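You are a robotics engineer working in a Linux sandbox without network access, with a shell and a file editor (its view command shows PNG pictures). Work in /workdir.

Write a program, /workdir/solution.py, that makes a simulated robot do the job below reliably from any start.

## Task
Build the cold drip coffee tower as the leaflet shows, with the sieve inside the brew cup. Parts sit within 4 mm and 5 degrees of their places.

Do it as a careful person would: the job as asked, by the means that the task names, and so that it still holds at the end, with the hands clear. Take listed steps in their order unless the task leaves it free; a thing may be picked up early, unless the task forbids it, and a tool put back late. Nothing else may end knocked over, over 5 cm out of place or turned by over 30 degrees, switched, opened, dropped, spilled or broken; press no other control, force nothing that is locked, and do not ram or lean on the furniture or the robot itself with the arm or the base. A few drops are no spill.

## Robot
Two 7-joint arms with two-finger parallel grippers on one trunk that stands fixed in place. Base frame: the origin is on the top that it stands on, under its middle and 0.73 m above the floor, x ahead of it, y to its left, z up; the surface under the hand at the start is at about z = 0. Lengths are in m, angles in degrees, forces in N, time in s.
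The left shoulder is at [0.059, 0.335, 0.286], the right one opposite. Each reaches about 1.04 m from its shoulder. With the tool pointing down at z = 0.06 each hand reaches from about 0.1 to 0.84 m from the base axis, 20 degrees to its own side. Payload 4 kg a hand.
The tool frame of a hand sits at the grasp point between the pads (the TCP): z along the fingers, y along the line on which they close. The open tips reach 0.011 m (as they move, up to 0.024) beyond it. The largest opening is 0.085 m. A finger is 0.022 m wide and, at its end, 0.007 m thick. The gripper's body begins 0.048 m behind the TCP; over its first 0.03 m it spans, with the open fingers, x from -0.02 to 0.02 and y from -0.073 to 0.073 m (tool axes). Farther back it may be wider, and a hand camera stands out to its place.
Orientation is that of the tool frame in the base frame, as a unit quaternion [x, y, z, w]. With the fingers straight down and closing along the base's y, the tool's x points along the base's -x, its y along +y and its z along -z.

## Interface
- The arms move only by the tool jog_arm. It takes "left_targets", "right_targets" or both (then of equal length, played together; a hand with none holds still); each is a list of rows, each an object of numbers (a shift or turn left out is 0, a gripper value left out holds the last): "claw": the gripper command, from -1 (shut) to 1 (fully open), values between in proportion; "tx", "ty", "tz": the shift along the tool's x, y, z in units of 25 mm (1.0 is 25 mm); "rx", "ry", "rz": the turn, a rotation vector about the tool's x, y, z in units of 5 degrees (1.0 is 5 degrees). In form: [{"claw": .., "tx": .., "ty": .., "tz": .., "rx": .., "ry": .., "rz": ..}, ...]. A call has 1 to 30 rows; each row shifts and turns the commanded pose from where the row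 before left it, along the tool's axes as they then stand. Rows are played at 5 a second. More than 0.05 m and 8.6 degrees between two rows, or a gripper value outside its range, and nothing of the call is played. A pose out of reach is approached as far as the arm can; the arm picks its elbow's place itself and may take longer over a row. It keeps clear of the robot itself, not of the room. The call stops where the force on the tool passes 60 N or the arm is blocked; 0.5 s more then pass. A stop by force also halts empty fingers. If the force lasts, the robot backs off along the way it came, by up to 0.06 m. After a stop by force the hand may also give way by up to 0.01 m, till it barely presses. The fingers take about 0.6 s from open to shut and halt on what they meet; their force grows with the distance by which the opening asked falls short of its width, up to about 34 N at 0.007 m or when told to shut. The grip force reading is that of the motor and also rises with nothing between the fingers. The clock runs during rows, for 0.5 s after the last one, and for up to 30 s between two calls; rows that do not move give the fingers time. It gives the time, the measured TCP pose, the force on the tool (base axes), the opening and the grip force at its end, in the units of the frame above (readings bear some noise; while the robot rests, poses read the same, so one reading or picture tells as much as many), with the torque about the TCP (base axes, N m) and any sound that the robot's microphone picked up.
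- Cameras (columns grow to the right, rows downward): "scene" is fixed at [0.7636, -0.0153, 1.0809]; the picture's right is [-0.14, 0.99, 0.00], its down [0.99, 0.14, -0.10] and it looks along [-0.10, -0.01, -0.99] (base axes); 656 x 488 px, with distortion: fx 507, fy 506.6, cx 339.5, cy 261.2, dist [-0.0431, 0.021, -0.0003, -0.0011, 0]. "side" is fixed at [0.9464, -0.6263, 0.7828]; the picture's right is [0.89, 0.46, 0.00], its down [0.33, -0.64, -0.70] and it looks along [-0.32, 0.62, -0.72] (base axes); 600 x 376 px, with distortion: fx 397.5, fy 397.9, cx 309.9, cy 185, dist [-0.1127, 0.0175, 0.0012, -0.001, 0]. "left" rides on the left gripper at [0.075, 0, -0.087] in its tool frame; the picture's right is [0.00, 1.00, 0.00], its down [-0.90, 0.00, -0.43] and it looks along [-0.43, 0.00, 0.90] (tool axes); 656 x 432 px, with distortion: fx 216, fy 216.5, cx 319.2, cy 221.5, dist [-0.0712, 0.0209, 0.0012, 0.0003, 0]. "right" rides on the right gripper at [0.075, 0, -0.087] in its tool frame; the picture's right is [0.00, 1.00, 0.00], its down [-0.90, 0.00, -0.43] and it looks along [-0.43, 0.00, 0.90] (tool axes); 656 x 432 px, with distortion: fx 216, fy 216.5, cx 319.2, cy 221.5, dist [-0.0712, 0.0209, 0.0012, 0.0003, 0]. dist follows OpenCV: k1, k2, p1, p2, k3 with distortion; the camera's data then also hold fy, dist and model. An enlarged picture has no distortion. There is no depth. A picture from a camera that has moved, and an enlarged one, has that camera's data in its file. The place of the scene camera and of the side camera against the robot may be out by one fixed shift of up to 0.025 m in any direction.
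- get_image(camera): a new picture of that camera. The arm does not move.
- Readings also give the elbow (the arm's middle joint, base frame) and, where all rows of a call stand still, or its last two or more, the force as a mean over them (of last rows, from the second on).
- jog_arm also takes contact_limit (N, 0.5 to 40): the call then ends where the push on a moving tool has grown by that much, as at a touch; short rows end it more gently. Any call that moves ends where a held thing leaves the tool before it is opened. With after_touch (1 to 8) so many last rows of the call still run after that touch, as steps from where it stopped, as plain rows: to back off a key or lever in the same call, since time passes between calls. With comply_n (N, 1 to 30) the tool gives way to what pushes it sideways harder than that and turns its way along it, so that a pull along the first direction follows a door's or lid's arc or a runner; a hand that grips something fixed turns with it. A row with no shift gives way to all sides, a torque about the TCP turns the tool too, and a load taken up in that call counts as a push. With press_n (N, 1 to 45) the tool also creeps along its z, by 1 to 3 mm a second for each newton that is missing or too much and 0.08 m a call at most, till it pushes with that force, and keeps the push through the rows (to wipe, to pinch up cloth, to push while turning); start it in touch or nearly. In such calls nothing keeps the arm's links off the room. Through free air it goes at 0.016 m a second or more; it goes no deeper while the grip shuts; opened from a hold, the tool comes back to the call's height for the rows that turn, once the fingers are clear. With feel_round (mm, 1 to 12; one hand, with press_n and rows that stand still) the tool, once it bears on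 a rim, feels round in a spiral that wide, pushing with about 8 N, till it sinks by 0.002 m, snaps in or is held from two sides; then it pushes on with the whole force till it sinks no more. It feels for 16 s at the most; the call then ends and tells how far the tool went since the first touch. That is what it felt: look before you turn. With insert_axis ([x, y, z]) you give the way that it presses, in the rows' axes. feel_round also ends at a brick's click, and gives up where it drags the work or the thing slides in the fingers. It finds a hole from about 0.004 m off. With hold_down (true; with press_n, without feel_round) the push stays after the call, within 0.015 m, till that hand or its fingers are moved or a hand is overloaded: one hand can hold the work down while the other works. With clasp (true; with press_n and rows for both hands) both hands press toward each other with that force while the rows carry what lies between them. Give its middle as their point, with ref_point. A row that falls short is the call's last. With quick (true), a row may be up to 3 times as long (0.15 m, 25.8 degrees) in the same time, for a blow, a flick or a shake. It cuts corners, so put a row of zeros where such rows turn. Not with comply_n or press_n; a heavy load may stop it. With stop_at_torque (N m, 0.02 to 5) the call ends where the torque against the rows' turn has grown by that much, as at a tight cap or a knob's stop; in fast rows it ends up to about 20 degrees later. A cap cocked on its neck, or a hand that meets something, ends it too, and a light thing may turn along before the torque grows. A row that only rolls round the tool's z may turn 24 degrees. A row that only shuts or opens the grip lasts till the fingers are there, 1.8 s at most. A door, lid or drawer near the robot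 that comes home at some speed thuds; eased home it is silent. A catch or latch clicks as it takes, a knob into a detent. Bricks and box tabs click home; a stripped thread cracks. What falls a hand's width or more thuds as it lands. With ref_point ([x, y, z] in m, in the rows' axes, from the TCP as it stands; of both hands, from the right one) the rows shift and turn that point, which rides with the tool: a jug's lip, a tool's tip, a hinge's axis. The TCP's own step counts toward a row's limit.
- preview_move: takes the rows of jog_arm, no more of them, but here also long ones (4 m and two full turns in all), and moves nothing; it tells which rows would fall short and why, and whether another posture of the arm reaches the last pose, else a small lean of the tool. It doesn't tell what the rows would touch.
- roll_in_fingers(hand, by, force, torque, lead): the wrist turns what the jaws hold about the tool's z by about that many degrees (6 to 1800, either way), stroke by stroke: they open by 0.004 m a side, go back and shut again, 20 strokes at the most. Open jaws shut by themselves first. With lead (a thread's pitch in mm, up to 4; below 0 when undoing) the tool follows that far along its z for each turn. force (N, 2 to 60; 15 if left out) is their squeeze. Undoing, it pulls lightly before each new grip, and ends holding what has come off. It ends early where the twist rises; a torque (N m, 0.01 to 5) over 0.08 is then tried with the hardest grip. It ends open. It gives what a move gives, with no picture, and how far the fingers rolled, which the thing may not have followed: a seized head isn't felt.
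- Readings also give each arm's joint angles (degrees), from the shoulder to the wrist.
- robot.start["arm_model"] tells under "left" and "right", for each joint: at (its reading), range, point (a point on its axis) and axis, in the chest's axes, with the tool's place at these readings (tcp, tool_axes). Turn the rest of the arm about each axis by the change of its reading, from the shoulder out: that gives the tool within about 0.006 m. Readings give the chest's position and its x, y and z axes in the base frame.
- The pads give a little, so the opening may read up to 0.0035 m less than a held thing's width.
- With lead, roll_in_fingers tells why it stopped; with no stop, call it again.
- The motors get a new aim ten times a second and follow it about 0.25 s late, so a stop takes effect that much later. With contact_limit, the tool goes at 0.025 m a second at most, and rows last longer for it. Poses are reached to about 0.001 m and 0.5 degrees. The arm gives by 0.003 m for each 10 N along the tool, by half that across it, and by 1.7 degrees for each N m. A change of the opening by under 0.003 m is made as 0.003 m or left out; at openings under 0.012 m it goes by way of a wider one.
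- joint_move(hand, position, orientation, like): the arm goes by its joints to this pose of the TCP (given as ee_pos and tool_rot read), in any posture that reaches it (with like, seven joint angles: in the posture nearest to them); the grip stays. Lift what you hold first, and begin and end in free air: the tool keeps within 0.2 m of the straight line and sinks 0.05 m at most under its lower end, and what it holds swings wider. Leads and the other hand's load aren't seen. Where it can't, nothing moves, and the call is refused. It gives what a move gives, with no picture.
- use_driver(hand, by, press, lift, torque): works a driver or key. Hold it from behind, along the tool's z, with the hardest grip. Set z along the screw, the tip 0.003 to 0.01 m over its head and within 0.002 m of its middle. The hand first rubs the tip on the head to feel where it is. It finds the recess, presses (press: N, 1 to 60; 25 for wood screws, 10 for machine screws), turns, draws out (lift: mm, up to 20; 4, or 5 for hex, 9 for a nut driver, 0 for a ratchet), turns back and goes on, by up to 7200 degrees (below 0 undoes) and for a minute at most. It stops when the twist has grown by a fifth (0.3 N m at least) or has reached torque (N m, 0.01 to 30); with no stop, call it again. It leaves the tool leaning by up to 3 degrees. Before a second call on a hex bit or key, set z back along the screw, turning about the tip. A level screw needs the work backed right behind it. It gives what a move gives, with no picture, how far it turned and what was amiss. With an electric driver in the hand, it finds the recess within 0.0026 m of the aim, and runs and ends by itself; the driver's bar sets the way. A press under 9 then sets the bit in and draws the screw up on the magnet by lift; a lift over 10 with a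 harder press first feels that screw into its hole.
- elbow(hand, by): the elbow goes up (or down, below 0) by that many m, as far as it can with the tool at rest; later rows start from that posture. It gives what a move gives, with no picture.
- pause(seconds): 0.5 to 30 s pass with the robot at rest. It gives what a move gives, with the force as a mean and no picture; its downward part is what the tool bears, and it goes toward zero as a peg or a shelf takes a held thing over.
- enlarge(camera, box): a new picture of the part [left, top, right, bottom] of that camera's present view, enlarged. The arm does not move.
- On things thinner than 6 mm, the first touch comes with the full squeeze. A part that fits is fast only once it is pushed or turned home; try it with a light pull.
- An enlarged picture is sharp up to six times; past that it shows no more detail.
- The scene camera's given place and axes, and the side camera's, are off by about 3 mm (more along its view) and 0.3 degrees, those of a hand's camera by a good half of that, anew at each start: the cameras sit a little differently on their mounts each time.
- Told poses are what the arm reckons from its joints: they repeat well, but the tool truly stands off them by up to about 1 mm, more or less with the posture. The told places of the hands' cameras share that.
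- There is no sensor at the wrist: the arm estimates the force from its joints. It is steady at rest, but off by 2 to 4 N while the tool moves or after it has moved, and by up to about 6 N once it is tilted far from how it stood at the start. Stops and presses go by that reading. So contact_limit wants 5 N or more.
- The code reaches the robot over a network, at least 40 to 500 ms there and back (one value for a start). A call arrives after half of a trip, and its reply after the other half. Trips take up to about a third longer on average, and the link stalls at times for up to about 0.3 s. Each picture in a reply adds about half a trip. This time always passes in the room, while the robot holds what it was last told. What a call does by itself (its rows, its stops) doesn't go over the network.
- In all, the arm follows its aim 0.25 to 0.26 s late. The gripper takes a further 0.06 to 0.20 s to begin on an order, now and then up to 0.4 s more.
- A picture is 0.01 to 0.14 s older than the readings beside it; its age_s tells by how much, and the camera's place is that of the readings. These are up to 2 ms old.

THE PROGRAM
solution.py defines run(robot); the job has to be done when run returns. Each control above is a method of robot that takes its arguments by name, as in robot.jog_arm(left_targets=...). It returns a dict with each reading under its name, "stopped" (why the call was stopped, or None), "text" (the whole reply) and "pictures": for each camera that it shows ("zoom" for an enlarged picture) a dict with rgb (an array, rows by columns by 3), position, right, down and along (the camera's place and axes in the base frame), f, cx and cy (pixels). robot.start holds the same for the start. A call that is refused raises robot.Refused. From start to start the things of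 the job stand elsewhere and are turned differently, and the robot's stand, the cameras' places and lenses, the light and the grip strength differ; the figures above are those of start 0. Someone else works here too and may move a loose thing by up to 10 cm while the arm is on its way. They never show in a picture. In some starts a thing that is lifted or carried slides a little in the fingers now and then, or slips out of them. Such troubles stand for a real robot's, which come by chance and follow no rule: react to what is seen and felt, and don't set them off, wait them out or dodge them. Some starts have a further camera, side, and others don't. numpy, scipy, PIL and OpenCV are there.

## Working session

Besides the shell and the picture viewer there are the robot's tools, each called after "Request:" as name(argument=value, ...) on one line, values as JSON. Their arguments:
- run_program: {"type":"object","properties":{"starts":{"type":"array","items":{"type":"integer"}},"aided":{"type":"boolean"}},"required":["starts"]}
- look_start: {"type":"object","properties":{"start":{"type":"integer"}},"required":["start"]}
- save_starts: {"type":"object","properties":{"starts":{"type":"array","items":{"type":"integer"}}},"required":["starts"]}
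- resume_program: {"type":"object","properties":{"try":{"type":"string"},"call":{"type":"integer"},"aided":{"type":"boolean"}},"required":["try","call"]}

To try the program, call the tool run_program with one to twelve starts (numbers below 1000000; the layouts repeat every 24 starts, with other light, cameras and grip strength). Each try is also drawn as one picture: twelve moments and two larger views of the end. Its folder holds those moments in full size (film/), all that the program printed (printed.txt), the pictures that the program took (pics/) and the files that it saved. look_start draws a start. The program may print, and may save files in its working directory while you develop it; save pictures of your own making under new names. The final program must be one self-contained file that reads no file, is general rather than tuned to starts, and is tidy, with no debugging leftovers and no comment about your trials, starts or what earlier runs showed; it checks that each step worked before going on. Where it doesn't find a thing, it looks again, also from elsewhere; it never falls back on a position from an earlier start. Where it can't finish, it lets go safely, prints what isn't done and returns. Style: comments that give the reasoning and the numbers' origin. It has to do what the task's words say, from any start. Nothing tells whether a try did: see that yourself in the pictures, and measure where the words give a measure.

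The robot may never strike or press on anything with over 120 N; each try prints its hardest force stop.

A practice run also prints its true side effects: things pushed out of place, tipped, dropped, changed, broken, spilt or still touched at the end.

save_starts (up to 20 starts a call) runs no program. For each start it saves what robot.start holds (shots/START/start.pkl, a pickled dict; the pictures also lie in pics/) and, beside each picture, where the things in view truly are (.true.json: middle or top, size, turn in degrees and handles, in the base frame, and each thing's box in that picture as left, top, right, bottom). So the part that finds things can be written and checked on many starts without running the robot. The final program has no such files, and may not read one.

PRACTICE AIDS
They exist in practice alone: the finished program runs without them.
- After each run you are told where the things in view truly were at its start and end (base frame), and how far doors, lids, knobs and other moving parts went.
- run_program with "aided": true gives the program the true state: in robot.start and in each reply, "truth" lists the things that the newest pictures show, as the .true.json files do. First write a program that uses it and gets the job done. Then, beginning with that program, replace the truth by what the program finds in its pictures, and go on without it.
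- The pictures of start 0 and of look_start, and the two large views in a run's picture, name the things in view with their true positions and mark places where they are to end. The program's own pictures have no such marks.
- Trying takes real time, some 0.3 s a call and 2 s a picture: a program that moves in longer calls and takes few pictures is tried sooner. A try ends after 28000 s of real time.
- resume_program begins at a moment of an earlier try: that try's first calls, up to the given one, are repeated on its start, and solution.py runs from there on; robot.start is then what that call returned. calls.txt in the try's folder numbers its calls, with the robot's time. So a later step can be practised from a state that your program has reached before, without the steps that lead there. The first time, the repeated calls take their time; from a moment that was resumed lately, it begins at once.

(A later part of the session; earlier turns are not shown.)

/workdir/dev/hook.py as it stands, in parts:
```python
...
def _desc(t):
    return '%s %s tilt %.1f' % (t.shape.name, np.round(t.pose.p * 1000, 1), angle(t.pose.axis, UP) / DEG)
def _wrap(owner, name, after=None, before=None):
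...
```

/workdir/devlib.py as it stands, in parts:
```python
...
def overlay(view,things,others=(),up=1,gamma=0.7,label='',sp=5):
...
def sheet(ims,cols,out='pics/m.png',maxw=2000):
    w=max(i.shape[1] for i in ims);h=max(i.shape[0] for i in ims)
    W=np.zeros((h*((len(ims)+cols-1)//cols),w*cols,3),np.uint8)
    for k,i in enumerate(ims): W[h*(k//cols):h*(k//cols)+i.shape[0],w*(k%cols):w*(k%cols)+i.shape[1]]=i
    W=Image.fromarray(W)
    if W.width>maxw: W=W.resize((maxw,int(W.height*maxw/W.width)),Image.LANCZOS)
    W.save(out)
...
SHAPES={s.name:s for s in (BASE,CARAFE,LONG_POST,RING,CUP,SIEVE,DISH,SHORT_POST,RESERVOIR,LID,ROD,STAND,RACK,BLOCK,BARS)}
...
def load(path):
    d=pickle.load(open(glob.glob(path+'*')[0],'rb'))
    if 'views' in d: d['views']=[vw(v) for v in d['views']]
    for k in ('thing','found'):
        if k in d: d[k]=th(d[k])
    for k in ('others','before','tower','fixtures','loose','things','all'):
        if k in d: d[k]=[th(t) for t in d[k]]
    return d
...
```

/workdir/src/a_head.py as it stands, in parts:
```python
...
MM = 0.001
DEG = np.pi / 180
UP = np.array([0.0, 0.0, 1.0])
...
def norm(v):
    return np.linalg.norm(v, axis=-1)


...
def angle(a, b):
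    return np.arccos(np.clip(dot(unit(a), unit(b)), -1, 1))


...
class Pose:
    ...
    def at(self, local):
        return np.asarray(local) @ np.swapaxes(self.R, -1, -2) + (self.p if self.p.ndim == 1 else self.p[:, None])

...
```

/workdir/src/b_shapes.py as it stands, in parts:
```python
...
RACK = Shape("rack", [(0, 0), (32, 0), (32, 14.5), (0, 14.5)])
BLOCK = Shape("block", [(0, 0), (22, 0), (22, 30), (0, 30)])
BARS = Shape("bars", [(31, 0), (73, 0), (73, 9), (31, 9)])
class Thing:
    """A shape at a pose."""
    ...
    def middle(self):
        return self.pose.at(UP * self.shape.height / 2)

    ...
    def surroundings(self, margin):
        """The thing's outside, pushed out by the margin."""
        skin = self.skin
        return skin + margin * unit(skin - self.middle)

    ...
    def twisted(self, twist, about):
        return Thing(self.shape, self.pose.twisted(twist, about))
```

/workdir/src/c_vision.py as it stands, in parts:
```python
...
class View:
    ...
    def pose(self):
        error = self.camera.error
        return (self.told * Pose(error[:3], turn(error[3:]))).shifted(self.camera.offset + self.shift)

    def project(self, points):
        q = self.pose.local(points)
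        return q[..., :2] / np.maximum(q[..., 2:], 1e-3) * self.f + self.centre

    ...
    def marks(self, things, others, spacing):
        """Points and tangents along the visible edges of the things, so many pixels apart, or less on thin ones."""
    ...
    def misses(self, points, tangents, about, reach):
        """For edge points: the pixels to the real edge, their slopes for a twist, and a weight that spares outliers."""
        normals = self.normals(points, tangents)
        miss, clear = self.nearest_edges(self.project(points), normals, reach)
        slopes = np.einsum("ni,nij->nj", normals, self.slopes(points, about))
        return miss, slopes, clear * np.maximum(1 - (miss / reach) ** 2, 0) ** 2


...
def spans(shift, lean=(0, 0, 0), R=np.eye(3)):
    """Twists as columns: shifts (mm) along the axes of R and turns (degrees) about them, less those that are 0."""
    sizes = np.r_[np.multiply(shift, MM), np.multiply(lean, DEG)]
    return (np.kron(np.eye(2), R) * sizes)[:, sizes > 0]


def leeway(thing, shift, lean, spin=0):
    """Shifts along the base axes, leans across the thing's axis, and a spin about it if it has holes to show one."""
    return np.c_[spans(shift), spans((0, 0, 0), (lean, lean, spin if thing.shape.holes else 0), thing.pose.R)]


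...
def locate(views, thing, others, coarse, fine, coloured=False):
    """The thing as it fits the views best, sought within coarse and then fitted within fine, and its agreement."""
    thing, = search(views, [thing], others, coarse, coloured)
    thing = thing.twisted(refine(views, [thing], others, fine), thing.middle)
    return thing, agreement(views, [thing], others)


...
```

```bash
cd /workdir; sed -n '20,400p' runs/013_start2/log.txt | cut -c1-200 | head -170
```

```text
  69.0 CHOOSE ('right', 'carafe [ 487.8 -213.2    9.6] tilt 0.0', 'tilt 0', array([ 0.  ,  0.  , 85.77]), 'slack', 0.008, 'cost 0.05') 0.4s
  78.0   grip right 62.0 -> 61.9 0.0
  82.8   locate d002 carafe [ 488.6 -212.4    8.9] tilt 0.2 moved [ 0.91  0.92 -0.72] 0.2deg agr [0.81 0.8 ] shifts [0. 0. 0.] [0. 0. 0.] 0.2s
  82.8   locate d003 carafe [ 488.6 -212.5    8.9] tilt 0.3 moved [-0.   -0.02 -0.01] 0.0deg agr [0.81 0.8 ] shifts [0. 0. 0.] [0. 0. 0.] 0.1s
  82.8   confirm - [('ring', 0.4), ('cup', 0.73), ('sieve', 0.81)]  []
  88.8   feel right left 0.5 F [-1.3 -1.  -0.7] j [  2  36 -20 103  17  44  -1] 
  91.5   grip right 0.0 -> 45.6 41.5
 100.2     move left [0.56 0.23 0.12] err 2.0 mm 0.47 deg j [ -4  49  10  82 -44  76   8] pred [-42  76   7] strain 0.00
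 101.0   grip left 85.0 -> 85.1 0.1
 101.0   locate d004 carafe [550.9 -28.   61.8] tilt 0.4 moved [ 1.17 -1.52 -0.61] 0.5deg agr [0.8  0.74] shifts [ 0.1  -0.47 -0.14] [-0.08  0.37 -0.37] 0.2s
 105.6   locate d005 carafe [550.  -26.2  38.2] tilt 0.2 moved [-0.12  0.07 -0.04] 0.1deg agr [0.81 0.71] shifts [ 0.08 -0.38 -0.56] [-0.06  0.27 -0.33] 0.2s
 110.9   feel right left 1.0 F [-0.4  1.2 -0.4] j [ 20  48 -24  73  20  62   0] 
 110.9   locate d006 carafe [550.3 -25.9  28.4] tilt 0.3 moved [ 0.05  0.25 -0.38] 0.1deg agr [0.8  0.71] shifts [ 0.16 -0.44 -0.32] [-0.12  0.32 -0.36] 0.3s
 110.9   insert True miss 0.9
 112.8   grip right 53.6 -> 54.0 0.1
 117.4   locate d007 carafe [550.4 -25.9  28.2] tilt 0.1 moved [-0.23  0.71  0.2 ] 0.1deg agr [0.86 0.76] shifts [ 0.07 -0.23 -0.31] [-0.06  0.21 -0.29] 0.1s
 117.4 PLACED carafe [550.5 -26.   28. ] tilt 0.0 cpu 3 real 120
 117.4 CHOOSE ('right', 'long post [ 696. -340.    8.] tilt 0.0', 'tilt 8', array([  1.29,   0.  , 124.15]), 'slack', 0.008, 'cost 0.69') 0.4s
 122.6   grip right 38.0 -> 38.1 0.0
 127.8   locate d008 long post [ 695.4 -336.6    7.9] tilt 0.1 moved [-0.48  3.59 -0.16] 0.1deg agr [0.66 0.74] shifts [0. 0. 0.] [0. 0. 0.] 0.1s
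 127.8   locate d009 long post [ 695.4 -336.6    7.9] tilt 0.1 moved [ 0.   -0.    0.03] 0.0deg agr [0.66 0.74] shifts [0. 0. 0.] [0. 0. 0.] 0.1s
 127.8   confirm - [('ring', 0.32), ('cup', 0.61), ('sieve', 0.89), ('long post', 0.72), ('long post', 0.07)]  []
 133.8   feel right left 0.7 F [-0.7  0.6 -1.9] j [-15  52 -26  64  16  62  38] 
 137.0   grip right 0.0 -> 22.1 41.9
 152.3   grip left 85.0 -> 85.1 0.0
 152.3   locate d010 long post [581.3 -81.1  59.3] tilt 0.5 moved [ 1.45 -1.87  1.48] 0.6deg agr [0.67 0.82] shifts [ 0.12 -0.21  0.01] [-0.14  0.25 -0.07] 0.1s
 157.2   locate d011 long post [579.4 -78.6  33.2] tilt 0.1 moved [ 0.07  0.13 -0.34] 0.0deg agr [0.67 0.75] shifts [ 0.12 -0.16 -0.38] [-0.14  0.19 -0.23] 0.1s
 163.4   feel right left 0.5 F [-0.9 -1.1  0.3] j [ 10  42 -26  82  19  51   6] 
 163.4   locate d012 long post [580.2 -78.5  13.7] tilt 0.3 moved [-0.56 -0.11 -0.22] 0.2deg agr [0.61 0.71] shifts [ 0.1  -0.2  -0.33] [-0.12  0.22 -0.23] 0.1s
 163.4   insert True miss 1.0
 165.1   grip right 30.1 -> 30.5 0.0
 169.8   locate d013 long post [580.6 -79.1  13.4] tilt 0.2 moved [ 0.36 -0.31 -0.53] 0.2deg agr [0.75 0.75] shifts [ 0.05 -0.03 -0.17] [-0.06  0.04 -0.17] 0.1s
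 169.8 PLACED long post [580.7 -78.8  14. ] tilt 0.0 cpu 3 real 190
 169.8 CHOOSE ('right', 'long post [ 695.3 -275.7    8.1] tilt 0.0', 'tilt 8', array([  1.29,   0.  , 124.15]), 'slack', 0.008, 'cost 0.69') 0.1s
 175.4   grip right 38.0 -> 38.4 0.0
 179.8   locate d014 long post [ 695.1 -276.6    8.6] tilt 0.2 moved [ 0.02 -0.84  0.52] 0.2deg agr [0.69 0.77] shifts [0. 0. 0.] [0. 0. 0.] 0.1s
 179.8   locate d015 long post [ 695.1 -276.6    8.6] tilt 0.2 moved [-0.   -0.   -0.01] 0.0deg agr [0.7  0.76] shifts [0. 0. 0.] [0. 0. 0.] 0.1s
 179.8   confirm - [('ring', 0.67), ('cup', 0.72), ('sieve', 0.83), ('long post', 0.86)]  []
 187.6   feel right left 1.2 F [-1.6 -2.1  0.4] j [ -4  49 -17  66  13  59   2] 
 189.7   grip right 0.0 -> 21.6 41.7
 202.9   grip left 85.0 -> 85.1 0.1
 202.9   locate d016 long post [581.4  25.1  44.9] tilt 0.6 moved [  0.99  -0.24 -13.08] 0.9deg agr [0.52 0.77] shifts [ 0.39  0.21 -0.13] [-0.12 -0.06 -0.52] 0.1s
 205.4   locate d017 long post [580.3  25.7  33.3] tilt 0.5 moved [-0.23 -0.79 -0.23] 0.5deg agr [0.52 0.76] shifts [ 0.45  0.12 -0.25] [-0.15 -0.04 -0.65] 0.1s
 209.5   feel right left 0.7 F [-0.4 -0.3  0.2] j [ 22  47 -23  68  18  60   0] 
 209.5   locate d018 long post [580.9  25.3  14.2] tilt 0.1 moved [-0.21  0.28 -0.09] 0.1deg agr [0.6  0.72] shifts [ 0.38 -0.05 -0.15] [-0.11  0.02 -0.63] 0.1s
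 209.5   insert True miss 0.4
 211.4   grip right 29.6 -> 29.7 0.0
 216.0   locate d019 long post [580.6  25.1  13.1] tilt 0.2 moved [ 0.27 -0.03 -0.82] 0.2deg agr [0.76 0.76] shifts [ 0.25  0.19 -0.18] [-0.22 -0.16 -0.62] 0.1s
 216.0 PLACED long post [580.8  25.4  14. ] tilt 0.0 cpu 3 real 245
 216.0 CHOOSE ('right', 'long post [ 694.9 -397.1    8. ] tilt 0.0', 'tilt 8', array([  1.29,   0.  , 124.15]), 'slack', 0.008, 'cost 0.69') 0.0s
 220.9   grip right 38.0 -> 38.4 0.1
 224.3     move right [ 0.61 -0.4   0.24] err 2.1 mm 0.68 deg j [-17  32 -15  77   8  64   1] pred [-9 64  0] strain 0.00
 226.3   locate d020 long post [ 695.2 -396.5    8.7] tilt 0.2 moved [0.59 0.54 0.74] 0.2deg agr [0.63 0.75] shifts [0. 0. 0.] [0. 0. 0.] 0.1s
 226.3   locate d021 long post [ 695.2 -396.5    8.7] tilt 0.2 moved [ 0.   -0.   -0.01] 0.0deg agr [0.63 0.76] shifts [0. 0. 0.] [0. 0. 0.] 0.1s
 226.3   confirm - [('ring', 0.23)]  []
 234.0   feel right left 1.2 F [ 0.7 -0.7  0.9] j [-12  49 -12  66  10  58   0] 
 236.2   grip right 0.0 -> 22.1 41.6
 251.4   grip left 85.0 -> 85.1 0.1
 251.4   locate d022 long post [490.2 -27.7  59.6] tilt 0.7 moved [-0.04 -2.29  1.53] 0.5deg agr [0.63 0.76] shifts [ 0.11 -0.31 -0.15] [-0.09  0.26  0.36] 0.1s
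 254.5   locate d023 long post [490.9 -27.1  33.4] tilt 0.2 moved [-0.24 -0.02 -0.81] 0.2deg agr [0.72 0.8 ] shifts [-0.15 -0.38 -0.35] [0.13 0.3  0.37] 0.2s
 260.7   feel right left 0.6 F [-0.6  0.1 -1.1] j [ 19  36 -24  93  18  46  -4] 
 260.7   locate d024 long post [490.5 -26.7  14.1] tilt 0.2 moved [ 0.46 -0.14 -0.17] 0.0deg agr [0.66 0.74] shifts [-0.05 -0.44 -0.43] [0.05 0.37 0.28] 0.2s
 260.7   insert True miss 0.7
 262.4   grip right 30.1 -> 30.5 0.1
 267.0   locate d025 long post [490.5 -26.8  14. ] tilt 0.2 moved [0.41 0.14 0.02] 0.2deg agr [0.75 0.75] shifts [-0.   -0.3  -0.47] [0.   0.29 0.37] 0.1s
 267.0 PLACED long post [490.8 -26.7  14. ] tilt 0.0 cpu 3 real 305
 267.0 CHOOSE ('right', 'ring [ 527.4 -345.9   25.6] tilt 0.0', 'tilt 0', array([25.63, 44.38, 17.43]), 'slack', 0.008, 'cost -0.05') 0.0s
 272.3   grip right 69.5 -> 69.7 0.1
 277.3   locate d026 ring [ 525.4 -346.2   18.7] tilt 0.2 moved [-1.98 -0.31 -6.88] 0.2deg agr [0.77 0.81] shifts [0. 0. 0.] [0. 0. 0.] 0.3s
 277.3   locate d027 ring [ 525.4 -346.2   18.7] tilt 0.2 moved [-0.  0.  0.] 0.0deg agr [0.76 0.81] shifts [0. 0. 0.] [0. 0. 0.] 0.2s
 277.3   confirm - [('cup', 0.4)]  []
 286.0   feel right left 0.7 F [-1.6  0.  -0.3] j [ -7  41 -15 107  17  34  11] 
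 289.5   grip right 0.0 -> 52.1 42.0
 302.6   grip left 85.0 -> 85.1 0.0
 302.6   locate d028 ring [551.7 -28.4 195.8] tilt 0.4 moved [ 0.96 -1.97  0.5 ] 0.5deg agr [0.82 0.92] shifts [-0.49 -0.88 -0.22] [0.04 0.07 0.66] 0.2s
 307.5   locate d029 ring [550.3 -26.4 171.8] tilt 0.6 moved [ 0.22 -0.43 -0.6 ] 0.4deg agr [0.73 0.89] shifts [-0.39 -0.47  0.47] [0.04 0.04 0.26] 0.2s
 313.4   feel right left 0.6 F [-1.1 -0.5 -1.3] j [ 27  45 -20  69  15  68 -16] 
 313.4   locate d030 ring [550.6 -26.  143.8] tilt 0.4 moved [-0.42  0.46 -0.11] 0.2deg agr [0.86 0.9 ] shifts [-0.36 -0.19 -0.77] [ 0.06  0.03 -0.08] 0.1s
 313.4   insert True miss 0.8
 315.1   grip right 60.1 -> 60.8 0.2
 319.7   locate d031 ring [550.8 -27.1 143.3] tilt 0.1 moved [ 0.24 -0.61 -0.62] 0.1deg agr [0.82 0.9 ] shifts [-0.17  0.14 -0.97] [ 0.06 -0.05 -0.05] 0.2s
 319.7 PLACED ring [550.8 -27.1 144. ] tilt 0.0 cpu 3 real 370
 319.7 CHOOSE ('right', 'cup [ 591.  -190.9   10.3] tilt 0.0', 'tilt 0', array([ 0.  ,  0.  , 58.22]), 'slack', 0.008, 'cost 0.85') 0.2s
 323.8     move left [0.42 0.52 0.34] err 2.1 mm 0.65 deg j [-16  13  16  86  -4  82  62] pred [-3 82 60] strain 0.00
 324.8   grip right 68.0 -> 68.0 0.0
 330.6   locate d032 cup [ 591.2 -191.4    9. ] tilt 0.3 moved [ 0.03 -0.39 -1.28] 0.3deg agr [0.69 0.73] shifts [0. 0. 0.] [0. 0. 0.] 0.1s
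 330.6   locate d033 cup [ 591.1 -191.3    9. ] tilt 0.3 moved [-0.01  0.01 -0.01] 0.0deg agr [0.68 0.74] shifts [0. 0. 0.] [0. 0. 0.] 0.1s
 330.6   confirm - [('sieve', 0.7)]  []
 336.4   feel right left 0.6 F [-1.2 -0.5 -0.2] j [  5  48 -17  82  16  52   3] 
 340.0   grip right 0.0 -> 52.4 41.1
 353.0   grip left 85.0 -> 85.1 0.0
 353.0   locate d034 cup [550.  -30.3 183.8] tilt 1.2 moved [ 0.85 -1.92  0.38] 1.3deg agr [0.78 0.81] shifts [-0.38 -0.42  0.39] [0.13 0.14 0.48] 0.2s
 358.1   locate d035 cup [549.8 -27.2 158.9] tilt 0.2 moved [-0.1  -0.34  0.23] 0.1deg agr [0.79 0.8 ] shifts [-0.4  -0.78  0.47] [0.1  0.2  0.51] 0.2s
 363.9   feel right left 27.9 F [-1.  -0.4  1.1] j [ 21  43 -23  66  17  74   2] stopped in row 7 (right hand): the force on the tool changed by as much as was asked; the commanded pose now lies on th
 363.9   locate d036 cup [549.6 -28.3 148.6] tilt 1.3 moved [ 0.05 -0.23 -0.27] 1.1deg agr [0.74 0.77] shifts [-0.32 -0.48  0.27] [0.07 0.11 0.36] 0.3s
 363.9   insert False miss 28.3
 367.0   locate d037 cup [549.8 -28.6 168.4] tilt 1.2 moved [-0.18 -0.16  0.15] 0.1deg agr [0.79 0.78] shifts [-0.37 -0.54  0.46] [0.11 0.16 0.4 ] 0.2s
 369.7   locate d038 cup [550.6 -27.3 159. ] tilt 0.4 moved [0.07 0.09 0.05] 0.1deg agr [0.8  0.78] shifts [-0.38 -0.45  0.43] [0.09 0.1  0.42] 0.2s
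 377.6   feel right left 1.3 F [-2.1 -1.2  0.5] j [ 21  43 -23  70  17  68   1] 
 377.6   locate d039 cup [549.3 -27.  121.3] tilt 0.2 moved [ 0.55 -0.11  0.07] 0.3deg agr [0.72 0.73] shifts [-0.15 -1.05  0.39] [0.02 0.15 0.44] 0.2s
 377.6   insert True miss 1.0
 379.5   grip right 60.4 -> 61.3 0.1
 384.1   locate d040 cup [549.3 -27.1 120.8] tilt 0.4 moved [-0.83  0.33 -0.13] 0.4deg agr [0.82 0.79] shifts [-0.07 -0.53  0.61] [0.02 0.14 0.45] 0.1s
 384.1 PLACED cup [549.2 -27.2 121. ] tilt 0.0 cpu 5 real 465
 384.1 CHOOSE ('right', 'sieve [ 663.7 -196.5    9.3] tilt 0.0', 'tilt 0', array([ 0.  ,  0.  , 60.98]), 'slack', 0.008, 'cost 2.91') 12.0s
 401.0   grip right 30.0 -> 30.0 0.1
 405.6   locate d041 sieve [ 663.6 -196.4   10. ] tilt 0.3 moved [-0.05  0.09  0.73] 0.3deg agr [0.92 0.77] shifts [0. 0. 0.] [0. 0. 0.] 0.2s
 405.6   locate d042 sieve [ 663.6 -196.4    9.8] tilt 0.4 moved [ 0.    0.02 -0.19] 0.1deg agr [0.92 0.77] shifts [0. 0. 0.] [0. 0. 0.] 0.1s
 413.2   feel right left 0.4 F [0.  1.2 0.4] j [  5  56 -17  63  16  63   8] 
 417.2   grip right 0.0 -> 14.0 41.4
 429.8   grip left 85.0 -> 85.1 0.0
 429.8   locate d043 sieve [548.3 -31.  212.6] tilt 6.5 moved [ 0.5  -2.27  2.79] 6.3deg agr [0.45 0.49] shifts [ 0.09 -0.67  0.32] [-0.04  0.26  0.66] 0.2s
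 433.1   locate d044 sieve [551.2 -26.6 185.1] tilt 5.3 moved [-0.01 -1.07 -2.04] 5.1deg agr [0.55 0.64] shifts [ 0.19 -0.73  0.13] [-0.07  0.26  0.85] 0.2s
 437.2   locate d045 sieve [548.7 -24.4 187.5] tilt 1.7 moved [-0.36  1.73  0.32] 1.5deg agr [0.69 0.81] shifts [ 0.09 -0.89  0.42] [-0.04  0.33  0.86] 0.2s
 439.3   locate d046 sieve [549.6 -27.5 187.3] tilt 0.8 moved [ 0.02 -0.36  0.13] 0.8deg agr [0.67 0.86] shifts [ 0.09 -0.81  0.5 ] [-0.04  0.31  0.84] 0.2s
 447.8   feel right left 1.0 F [-0.8  0.3 -0.8] j [ 23  43 -21  66  18  74   1] 
 447.8   locate d047 sieve [547.4 -30.  134. ] tilt 0.4 moved [-2.44 -2.34 -6.09] 0.5deg agr [0.69 0.  ] shifts [ 0.07 -0.93  0.18] [-0.02  0.31  0.81] 0.3s
 447.8   insert False miss 7.9
 452.7   locate d048 sieve [549.7 -28.1 202.3] tilt 0.4 moved [2.69 2.37 5.89] 0.8deg agr [0.65 0.86] shifts [-0.04 -0.71  0.45] [0.02 0.28 0.74] 0.2s
 457.6   locate d049 sieve [549.2 -27.9 187.2] tilt 0.5 moved [0.06 0.09 0.04] 0.2deg agr [0.69 0.85] shifts [ 0.16 -0.79  0.34] [-0.06  0.31  0.78] 0.2s
 467.2   feel right left 0.5 F [-0.5  2.   0.5] j [ 23  43 -20  66  17  74   2] 
 467.2   locate d050 sieve [546.2 -30.8 133. ] tilt 1.8 moved [-3.78 -3.66 -7.88] 1.7deg agr [0.67 0.  ] shifts [ 0.   -0.94  0.43] [-0.    0.31  0.81] 0.3s
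 467.2   insert False miss 10.2
 472.0   locate d051 sieve [548.9 -27.  204.7] tilt 0.2 moved [3.94 3.65 7.6 ] 2.0deg agr [0.62 0.83] shifts [-0.04 -0.77  0.38] [0.02 0.3  0.77] 0.2s
 476.2   locate d052 sieve [549.1 -27.5 186.7] tilt 0.4 moved [-0.03 -0.27  0.15] 0.3deg agr [0.67 0.84] shifts [ 0.15 -0.85  0.26] [-0.06  0.33  0.84] 0.2s
 485.3   feel right left 1.2 F [-1.3  0.6 -0.7] j [ 23  43 -22  66  18  74   1] 
 485.3   locate d053 sieve [549.6 -27.5 139.6] tilt 1.0 moved [-0.84  0.07 -0.22] 1.1deg agr [0.68 0.  ] shifts [-0.11 -1.17  0.53] [0.04 0.39 0.9 ] 0.3s
 485.3   insert True miss 1.8
 488.1   grip right 18.0 -> 17.6 0.2
 492.6   locate d054 sieve [548.5 -30.6 124.8] tilt 3.9 moved [-0.44 -2.1  -1.17] 3.9deg agr [0.82 0.07] shifts [ 0.18 -0.77  0.45] [-0.09  0.37  0.84] 0.1s
 492.6 TROUBLE the sieve does not sit right
 501.4     move right [ 0.42 -0.52  0.34] err 2.5 mm 0.50 deg j [-34  14  -8  85   2  81  57] pred [ -3  81 -56] strain 0.00
 501.4   confirm - [('ring', 0.81), ('reservoir', 0.63), ('dish', 0.65), ('lid', 0.88), ('sieve', 0.57), ('short post', 0.68), ('short post', 0.63), ('short post', 0.53), ('rod', 0.67)]  []
 501.4 CHOOSE None 90.4s
 501.4 CHOOSE None 81.9s
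 501.4 TROUBLE there is no way to take the sieve
 501.4   confirm - [('ring', 0.81), ('reservoir', 0.62), ('dish', 0.63), ('lid', 0.88), ('sieve', 0.57), ('short post', 0.67), ('short post', 0.63), ('short post', 0.54), ('rod', 0.68)]  []
 501.4 CHOOSE None 94.3s
 501.4 CHOOSE None 86.6s
 501.4 TROUBLE there is no way to take the sieve
 501.4   confirm - [('ring', 0.81), ('reservoir', 0.63), ('dish', 0.68), ('lid', 0.88), ('sieve', 0.61), ('short post', 0.68), ('short post', 0.62), ('short post', 0.52), ('rod', 0.66)]  []
 501.4 CHOOSE None 78.6s
 501.4 CHOOSE None 74.0s
 501.4 TROUBLE there is no way to take the sieve
 501.4   confirm - [('ring', 0.81), ('reservoir', 0.62), ('dish', 0.65), ('lid', 0.88), ('sieve', 0.6), ('short post', 0.68), ('short post', 0.62), ('short post', 0.51), ('rod', 0.66)]  []
 501.4 CHOOSE None 59.3s
 501.4 CHOOSE None 60.5s
 501.4 TROUBLE there is no way to take the sieve
 501.4   confirm - [('ring', 0.81), ('reservoir', 0.63), ('dish', 0.65), ('lid', 0.88), ('sieve', 0.63), ('short post', 0.68), ('short post', 0.63), ('short post', 0.52), ('rod', 0.67)]  []
 501.4 CHOOSE None 81.1s
 501.4 CHOOSE None 86.4s
 501.4 TROUBLE there is no way to take the sieve
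 501.4   confirm - [('ring', 0.8), ('reservoir', 0.62), ('dish', 0.66), ('lid', 0.88), ('sieve', 0.62), ('short post', 0.7), ('short post', 0.62), ('short post', 0.54), ('rod', 0.67)]  []
 501.4 CHOOSE None 73.6s
 501.4 CHOOSE None 68.9s
 501.4 TROUBLE there is no way to take the sieve
 501.4   confirm - [('ring', 0.8), ('reservoir', 0.63), ('dish', 0.65), ('lid', 0.88), ('sieve', 0.63), ('short post', 0.7), ('short post', 0.64), ('short post', 0.53), ('rod', 0.67)]  []
 501.4 CHOOSE None 68.3s
 501.4 CHOOSE None 66.0s
 501.4 TROUBLE there is no way to take the sieve
 501.4 END real 1834
```

```bash
cd /workdir; cat > sl.py <<'E'
# sl.py run n n n : overlays of locate dumps
from devlib import *
ims=[]
for n in sys.argv[2:]:
    d=load(f'runs/{sys.argv[1]}/d{int(n):03d}')
    things=[d['found']]
    for v in d['views']:
        im=overlay(v,things,d['others'],label=f"{n} {v.camera.name} {things[0].shape.name}")
        if os.environ.get('O'):
            near=[o for o in d['others'] if o.shape not in (RACK,BLOCK,BARS) and norm(o.middle[:2]-things[0].middle[:2])<0.1]
            if near:
                pts,_=v.marks(near,things,8)
                for p in v.project(pts): cv2.circle(im,tuple(np.round(p*16).astype(int)),10,(0,255,0),-1,cv2.LINE_AA,4)
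        ims.append(im)
sheet(ims,4,maxw=int(os.environ.get('W',2200)))
E
O=1 python sl.py 013_start2 16 31 35 40 43 44 47 54
```

```text
(no output)
```

View /workdir/pics/m.png

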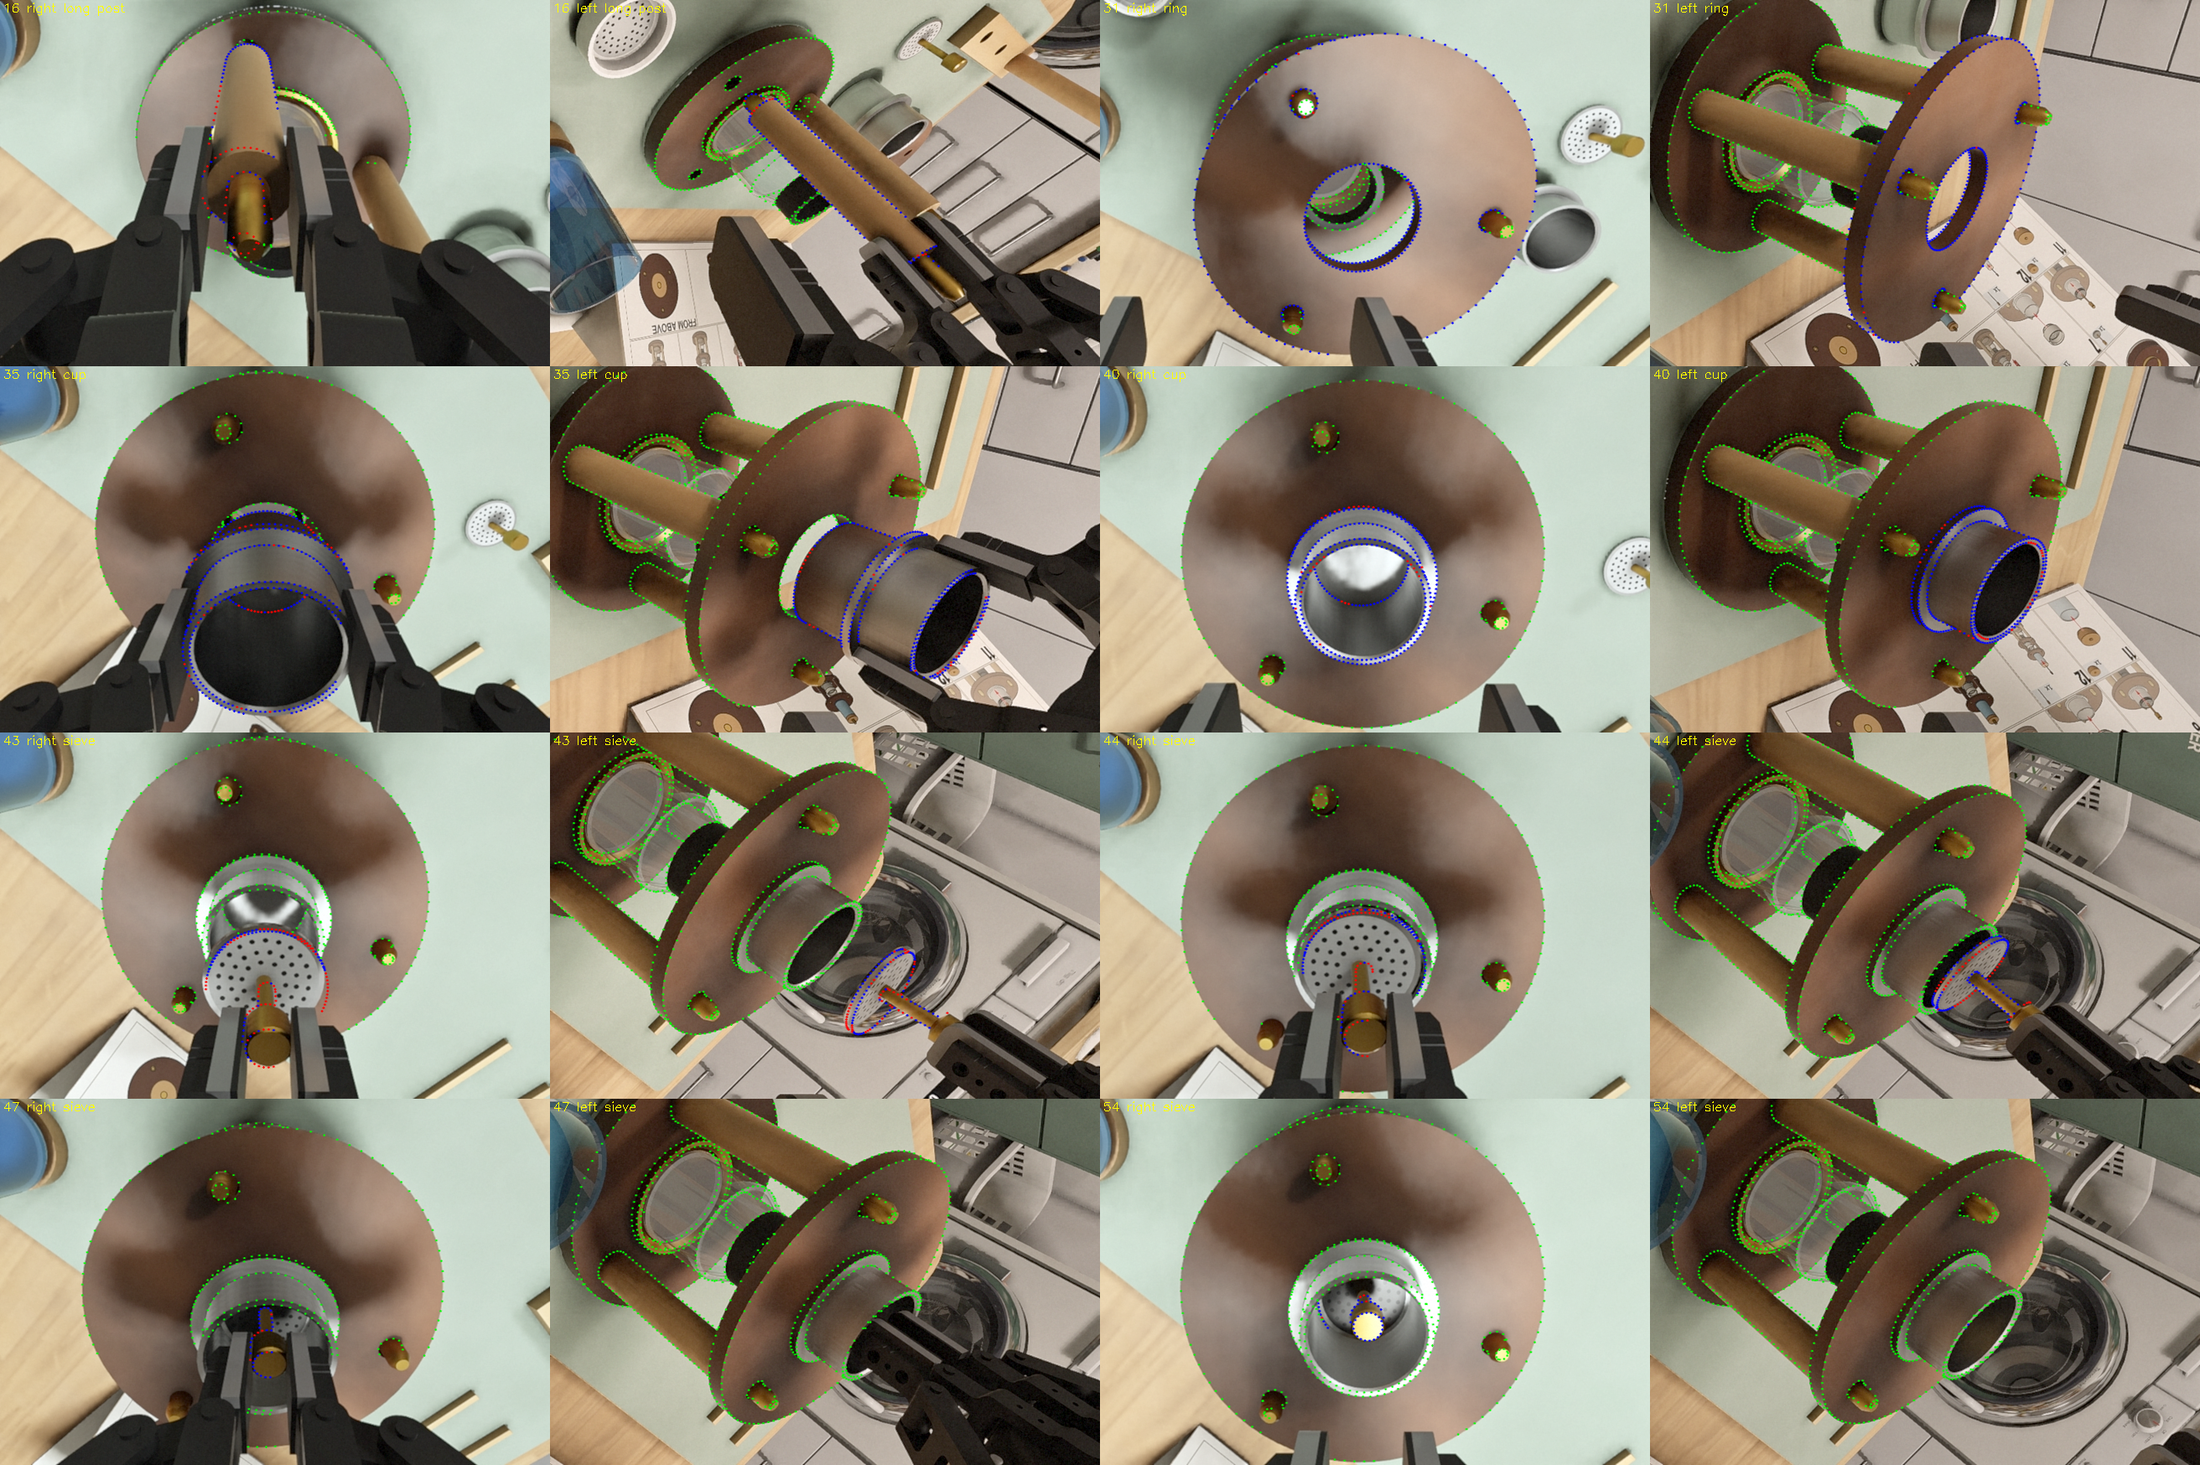

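```bash
cd /workdir; cat > bench.py <<'E'
# perturb the start of each in-hand locate and see whether the same answer comes back
from devlib import *
rng=np.random.default_rng(0)
run=sys.argv[1]; ns=[int(x) for x in sys.argv[2:]]
tot=0;ok=0;T=0
for n in ns:
    d=load(f'runs/{run}/d{n:03d}'); views,others=d['views'],d['others']
    R=views[0].hands[0].pose.R; g=d['thing']
    ring=5 if g.shape.holes else 0
    coarse=spans((14,3,22),(ring,14,ring),R); fine=leeway(g,(1.5,1.5,1.5),2,2)
    cands=[]
    for s in (g,d['found']):
        for c in (spans((2,2,2),(2,2,2 if ring else 0)),coarse):
            f,v=locate(views,s,others,c,fine); f,v=locate(views,f,others,spans((1.5,1.5,1.5),(2,2,2 if ring else 0)),fine); cands.append((v,f))
    v,ref=max(cands,key=lambda c:c[0])
    res=[]
    for k in range(8):
        tw=coarse@rng.uniform(-0.9,0.9,coarse.shape[1]); t=time.time()
        f,vv=locate(views,ref.twisted(tw,ref.middle),others,coarse,fine); T+=time.time()-t
        e=max(norm(f.pose.p-ref.pose.p),norm(f.pose.at(UP*f.shape.height)-ref.pose.at(UP*f.shape.height)),angle(f.pose.axis,ref.pose.axis)*f.shape.radius)*1000
        res.append('%.1f/%.2f'%(e,vv)); tot+=1; ok+=e<0.7
    print(n,g.shape.name,'ref %.2f'%v,(ref.middle-g.middle)*1000,'tilt %.1f'%(angle(ref.pose.axis,UP)/DEG),' '.join(res))
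print(ok,tot,'%.2fs each'%(T/tot))
E
python bench.py 013_start2 4 10 16 17 22 28 34 35 43 44 46
```

```text
4 carafe ref 0.77 [ 1.1687 -1.5165 -0.6126] tilt 0.4 0.3/0.76 0.0/0.77 0.0/0.77 0.0/0.77 0.0/0.77 0.0/0.77 0.0/0.77 0.5/0.75
10 long post ref 0.76 [ 1.4711 -1.874   1.5444] tilt 0.6 0.0/0.76 0.1/0.76 0.3/0.74 0.1/0.75 0.1/0.76 0.0/0.76 0.1/0.76 0.1/0.76
16 long post ref 0.70 [  0.9991  -1.0571 -13.3268] tilt 1.1 5.8/0.52 0.3/0.68 0.1/0.70 0.3/0.68 0.1/0.69 0.0/0.70 0.1/0.69 0.1/0.70
17 long post ref 0.64 [-0.1521 -0.7694 -0.2054] tilt 0.5 0.2/0.63 0.4/0.62 0.3/0.63 0.1/0.63 0.5/0.63 0.1/0.63 0.3/0.63 0.8/0.61
22 long post ref 0.78 [ 0.3382 -2.1864  1.9687] tilt 0.9 0.1/0.78 0.6/0.77 0.0/0.78 0.3/0.77 0.3/0.78 0.1/0.78 3.7/0.73 0.8/0.76
28 ring ref 0.88 [ 0.9542 -1.9722  0.5001] tilt 0.4 0.0/0.88 0.0/0.88 0.0/0.88 0.0/0.88 0.0/0.88 0.0/0.88 0.0/0.88 0.0/0.88
34 cup ref 0.79 [ 0.8402 -1.916   0.3765] tilt 1.3 0.0/0.79 0.0/0.79 0.0/0.79 0.0/0.80 0.0/0.80 0.0/0.80 0.0/0.79 0.0/0.80
35 cup ref 0.79 [-0.0976 -0.3348  0.2363] tilt 0.2 0.0/0.79 0.0/0.79 0.0/0.79 0.0/0.79 0.0/0.79 0.0/0.79 0.0/0.79 0.0/0.79
43 sieve ref 0.75 [ 0.4252 -1.9592  1.474 ] tilt 3.1 33.3/0.46 33.4/0.47 33.1/0.45 1.0/0.71 0.0/0.75 0.0/0.75 0.1/0.74 0.1/0.75
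44 sieve ref 0.63 [ 0.0917 -1.7497 -2.1156] tilt 6.5 4.1/0.64 0.2/0.64 4.2/0.63 17.0/0.38 0.1/0.63 4.2/0.62 4.2/0.63 4.2/0.62
46 sieve ref 0.76 [ 0.0107 -0.2856  0.1449] tilt 0.7 0.1/0.75 0.4/0.75 0.0/0.76 4.9/0.47 0.3/0.75 0.1/0.76 0.3/0.75 0.2/0.75
73 88 0.18s each
```

```bash
cd /workdir; cat > sz.py <<'E'
# sz.py run n n n : cropped, enlarged overlays
from devlib import *
ims=[]
for n in sys.argv[2:]:
    d=load(f'runs/{sys.argv[1]}/d{int(n):03d}')
    t=Thing(SHAPES[d['found'].shape.name],d['found'].pose)
    for v in d['views']:
        px=v.project(t.surroundings(3*MM)); lo,hi=px.min(0),px.max(0); c=(lo+hi)/2; h=np.max(hi-lo)/2; up=500/(2*h)
        M=np.array([[up,0,-(c[0]-h)*up],[0,up,-(c[1]-h)*up]])
        im=cv2.warpAffine((v.rgb**0.7*255).astype(np.uint8),M,(500,500),flags=cv2.INTER_CUBIC)
        pts,tg=v.marks([t],d['others'],7); m,_,w=v.misses(pts,tg,t.middle,2.5)
        for p,cc in zip(v.project(pts),w): cv2.circle(im,tuple(np.round((p@M[:,:2].T+M[:,2])*16).astype(int)),14,(0,0,255) if cc>0.4 else (255,0,0),-1,cv2.LINE_AA,4)
        cv2.putText(im,f'{n} {v.camera.name}',(3,14),0,0.5,(255,255,0),1); ims.append(im)
sheet(ims,4)
E
python sz.py 013_start2 42 46 44 17
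```

```text
(no output)
```

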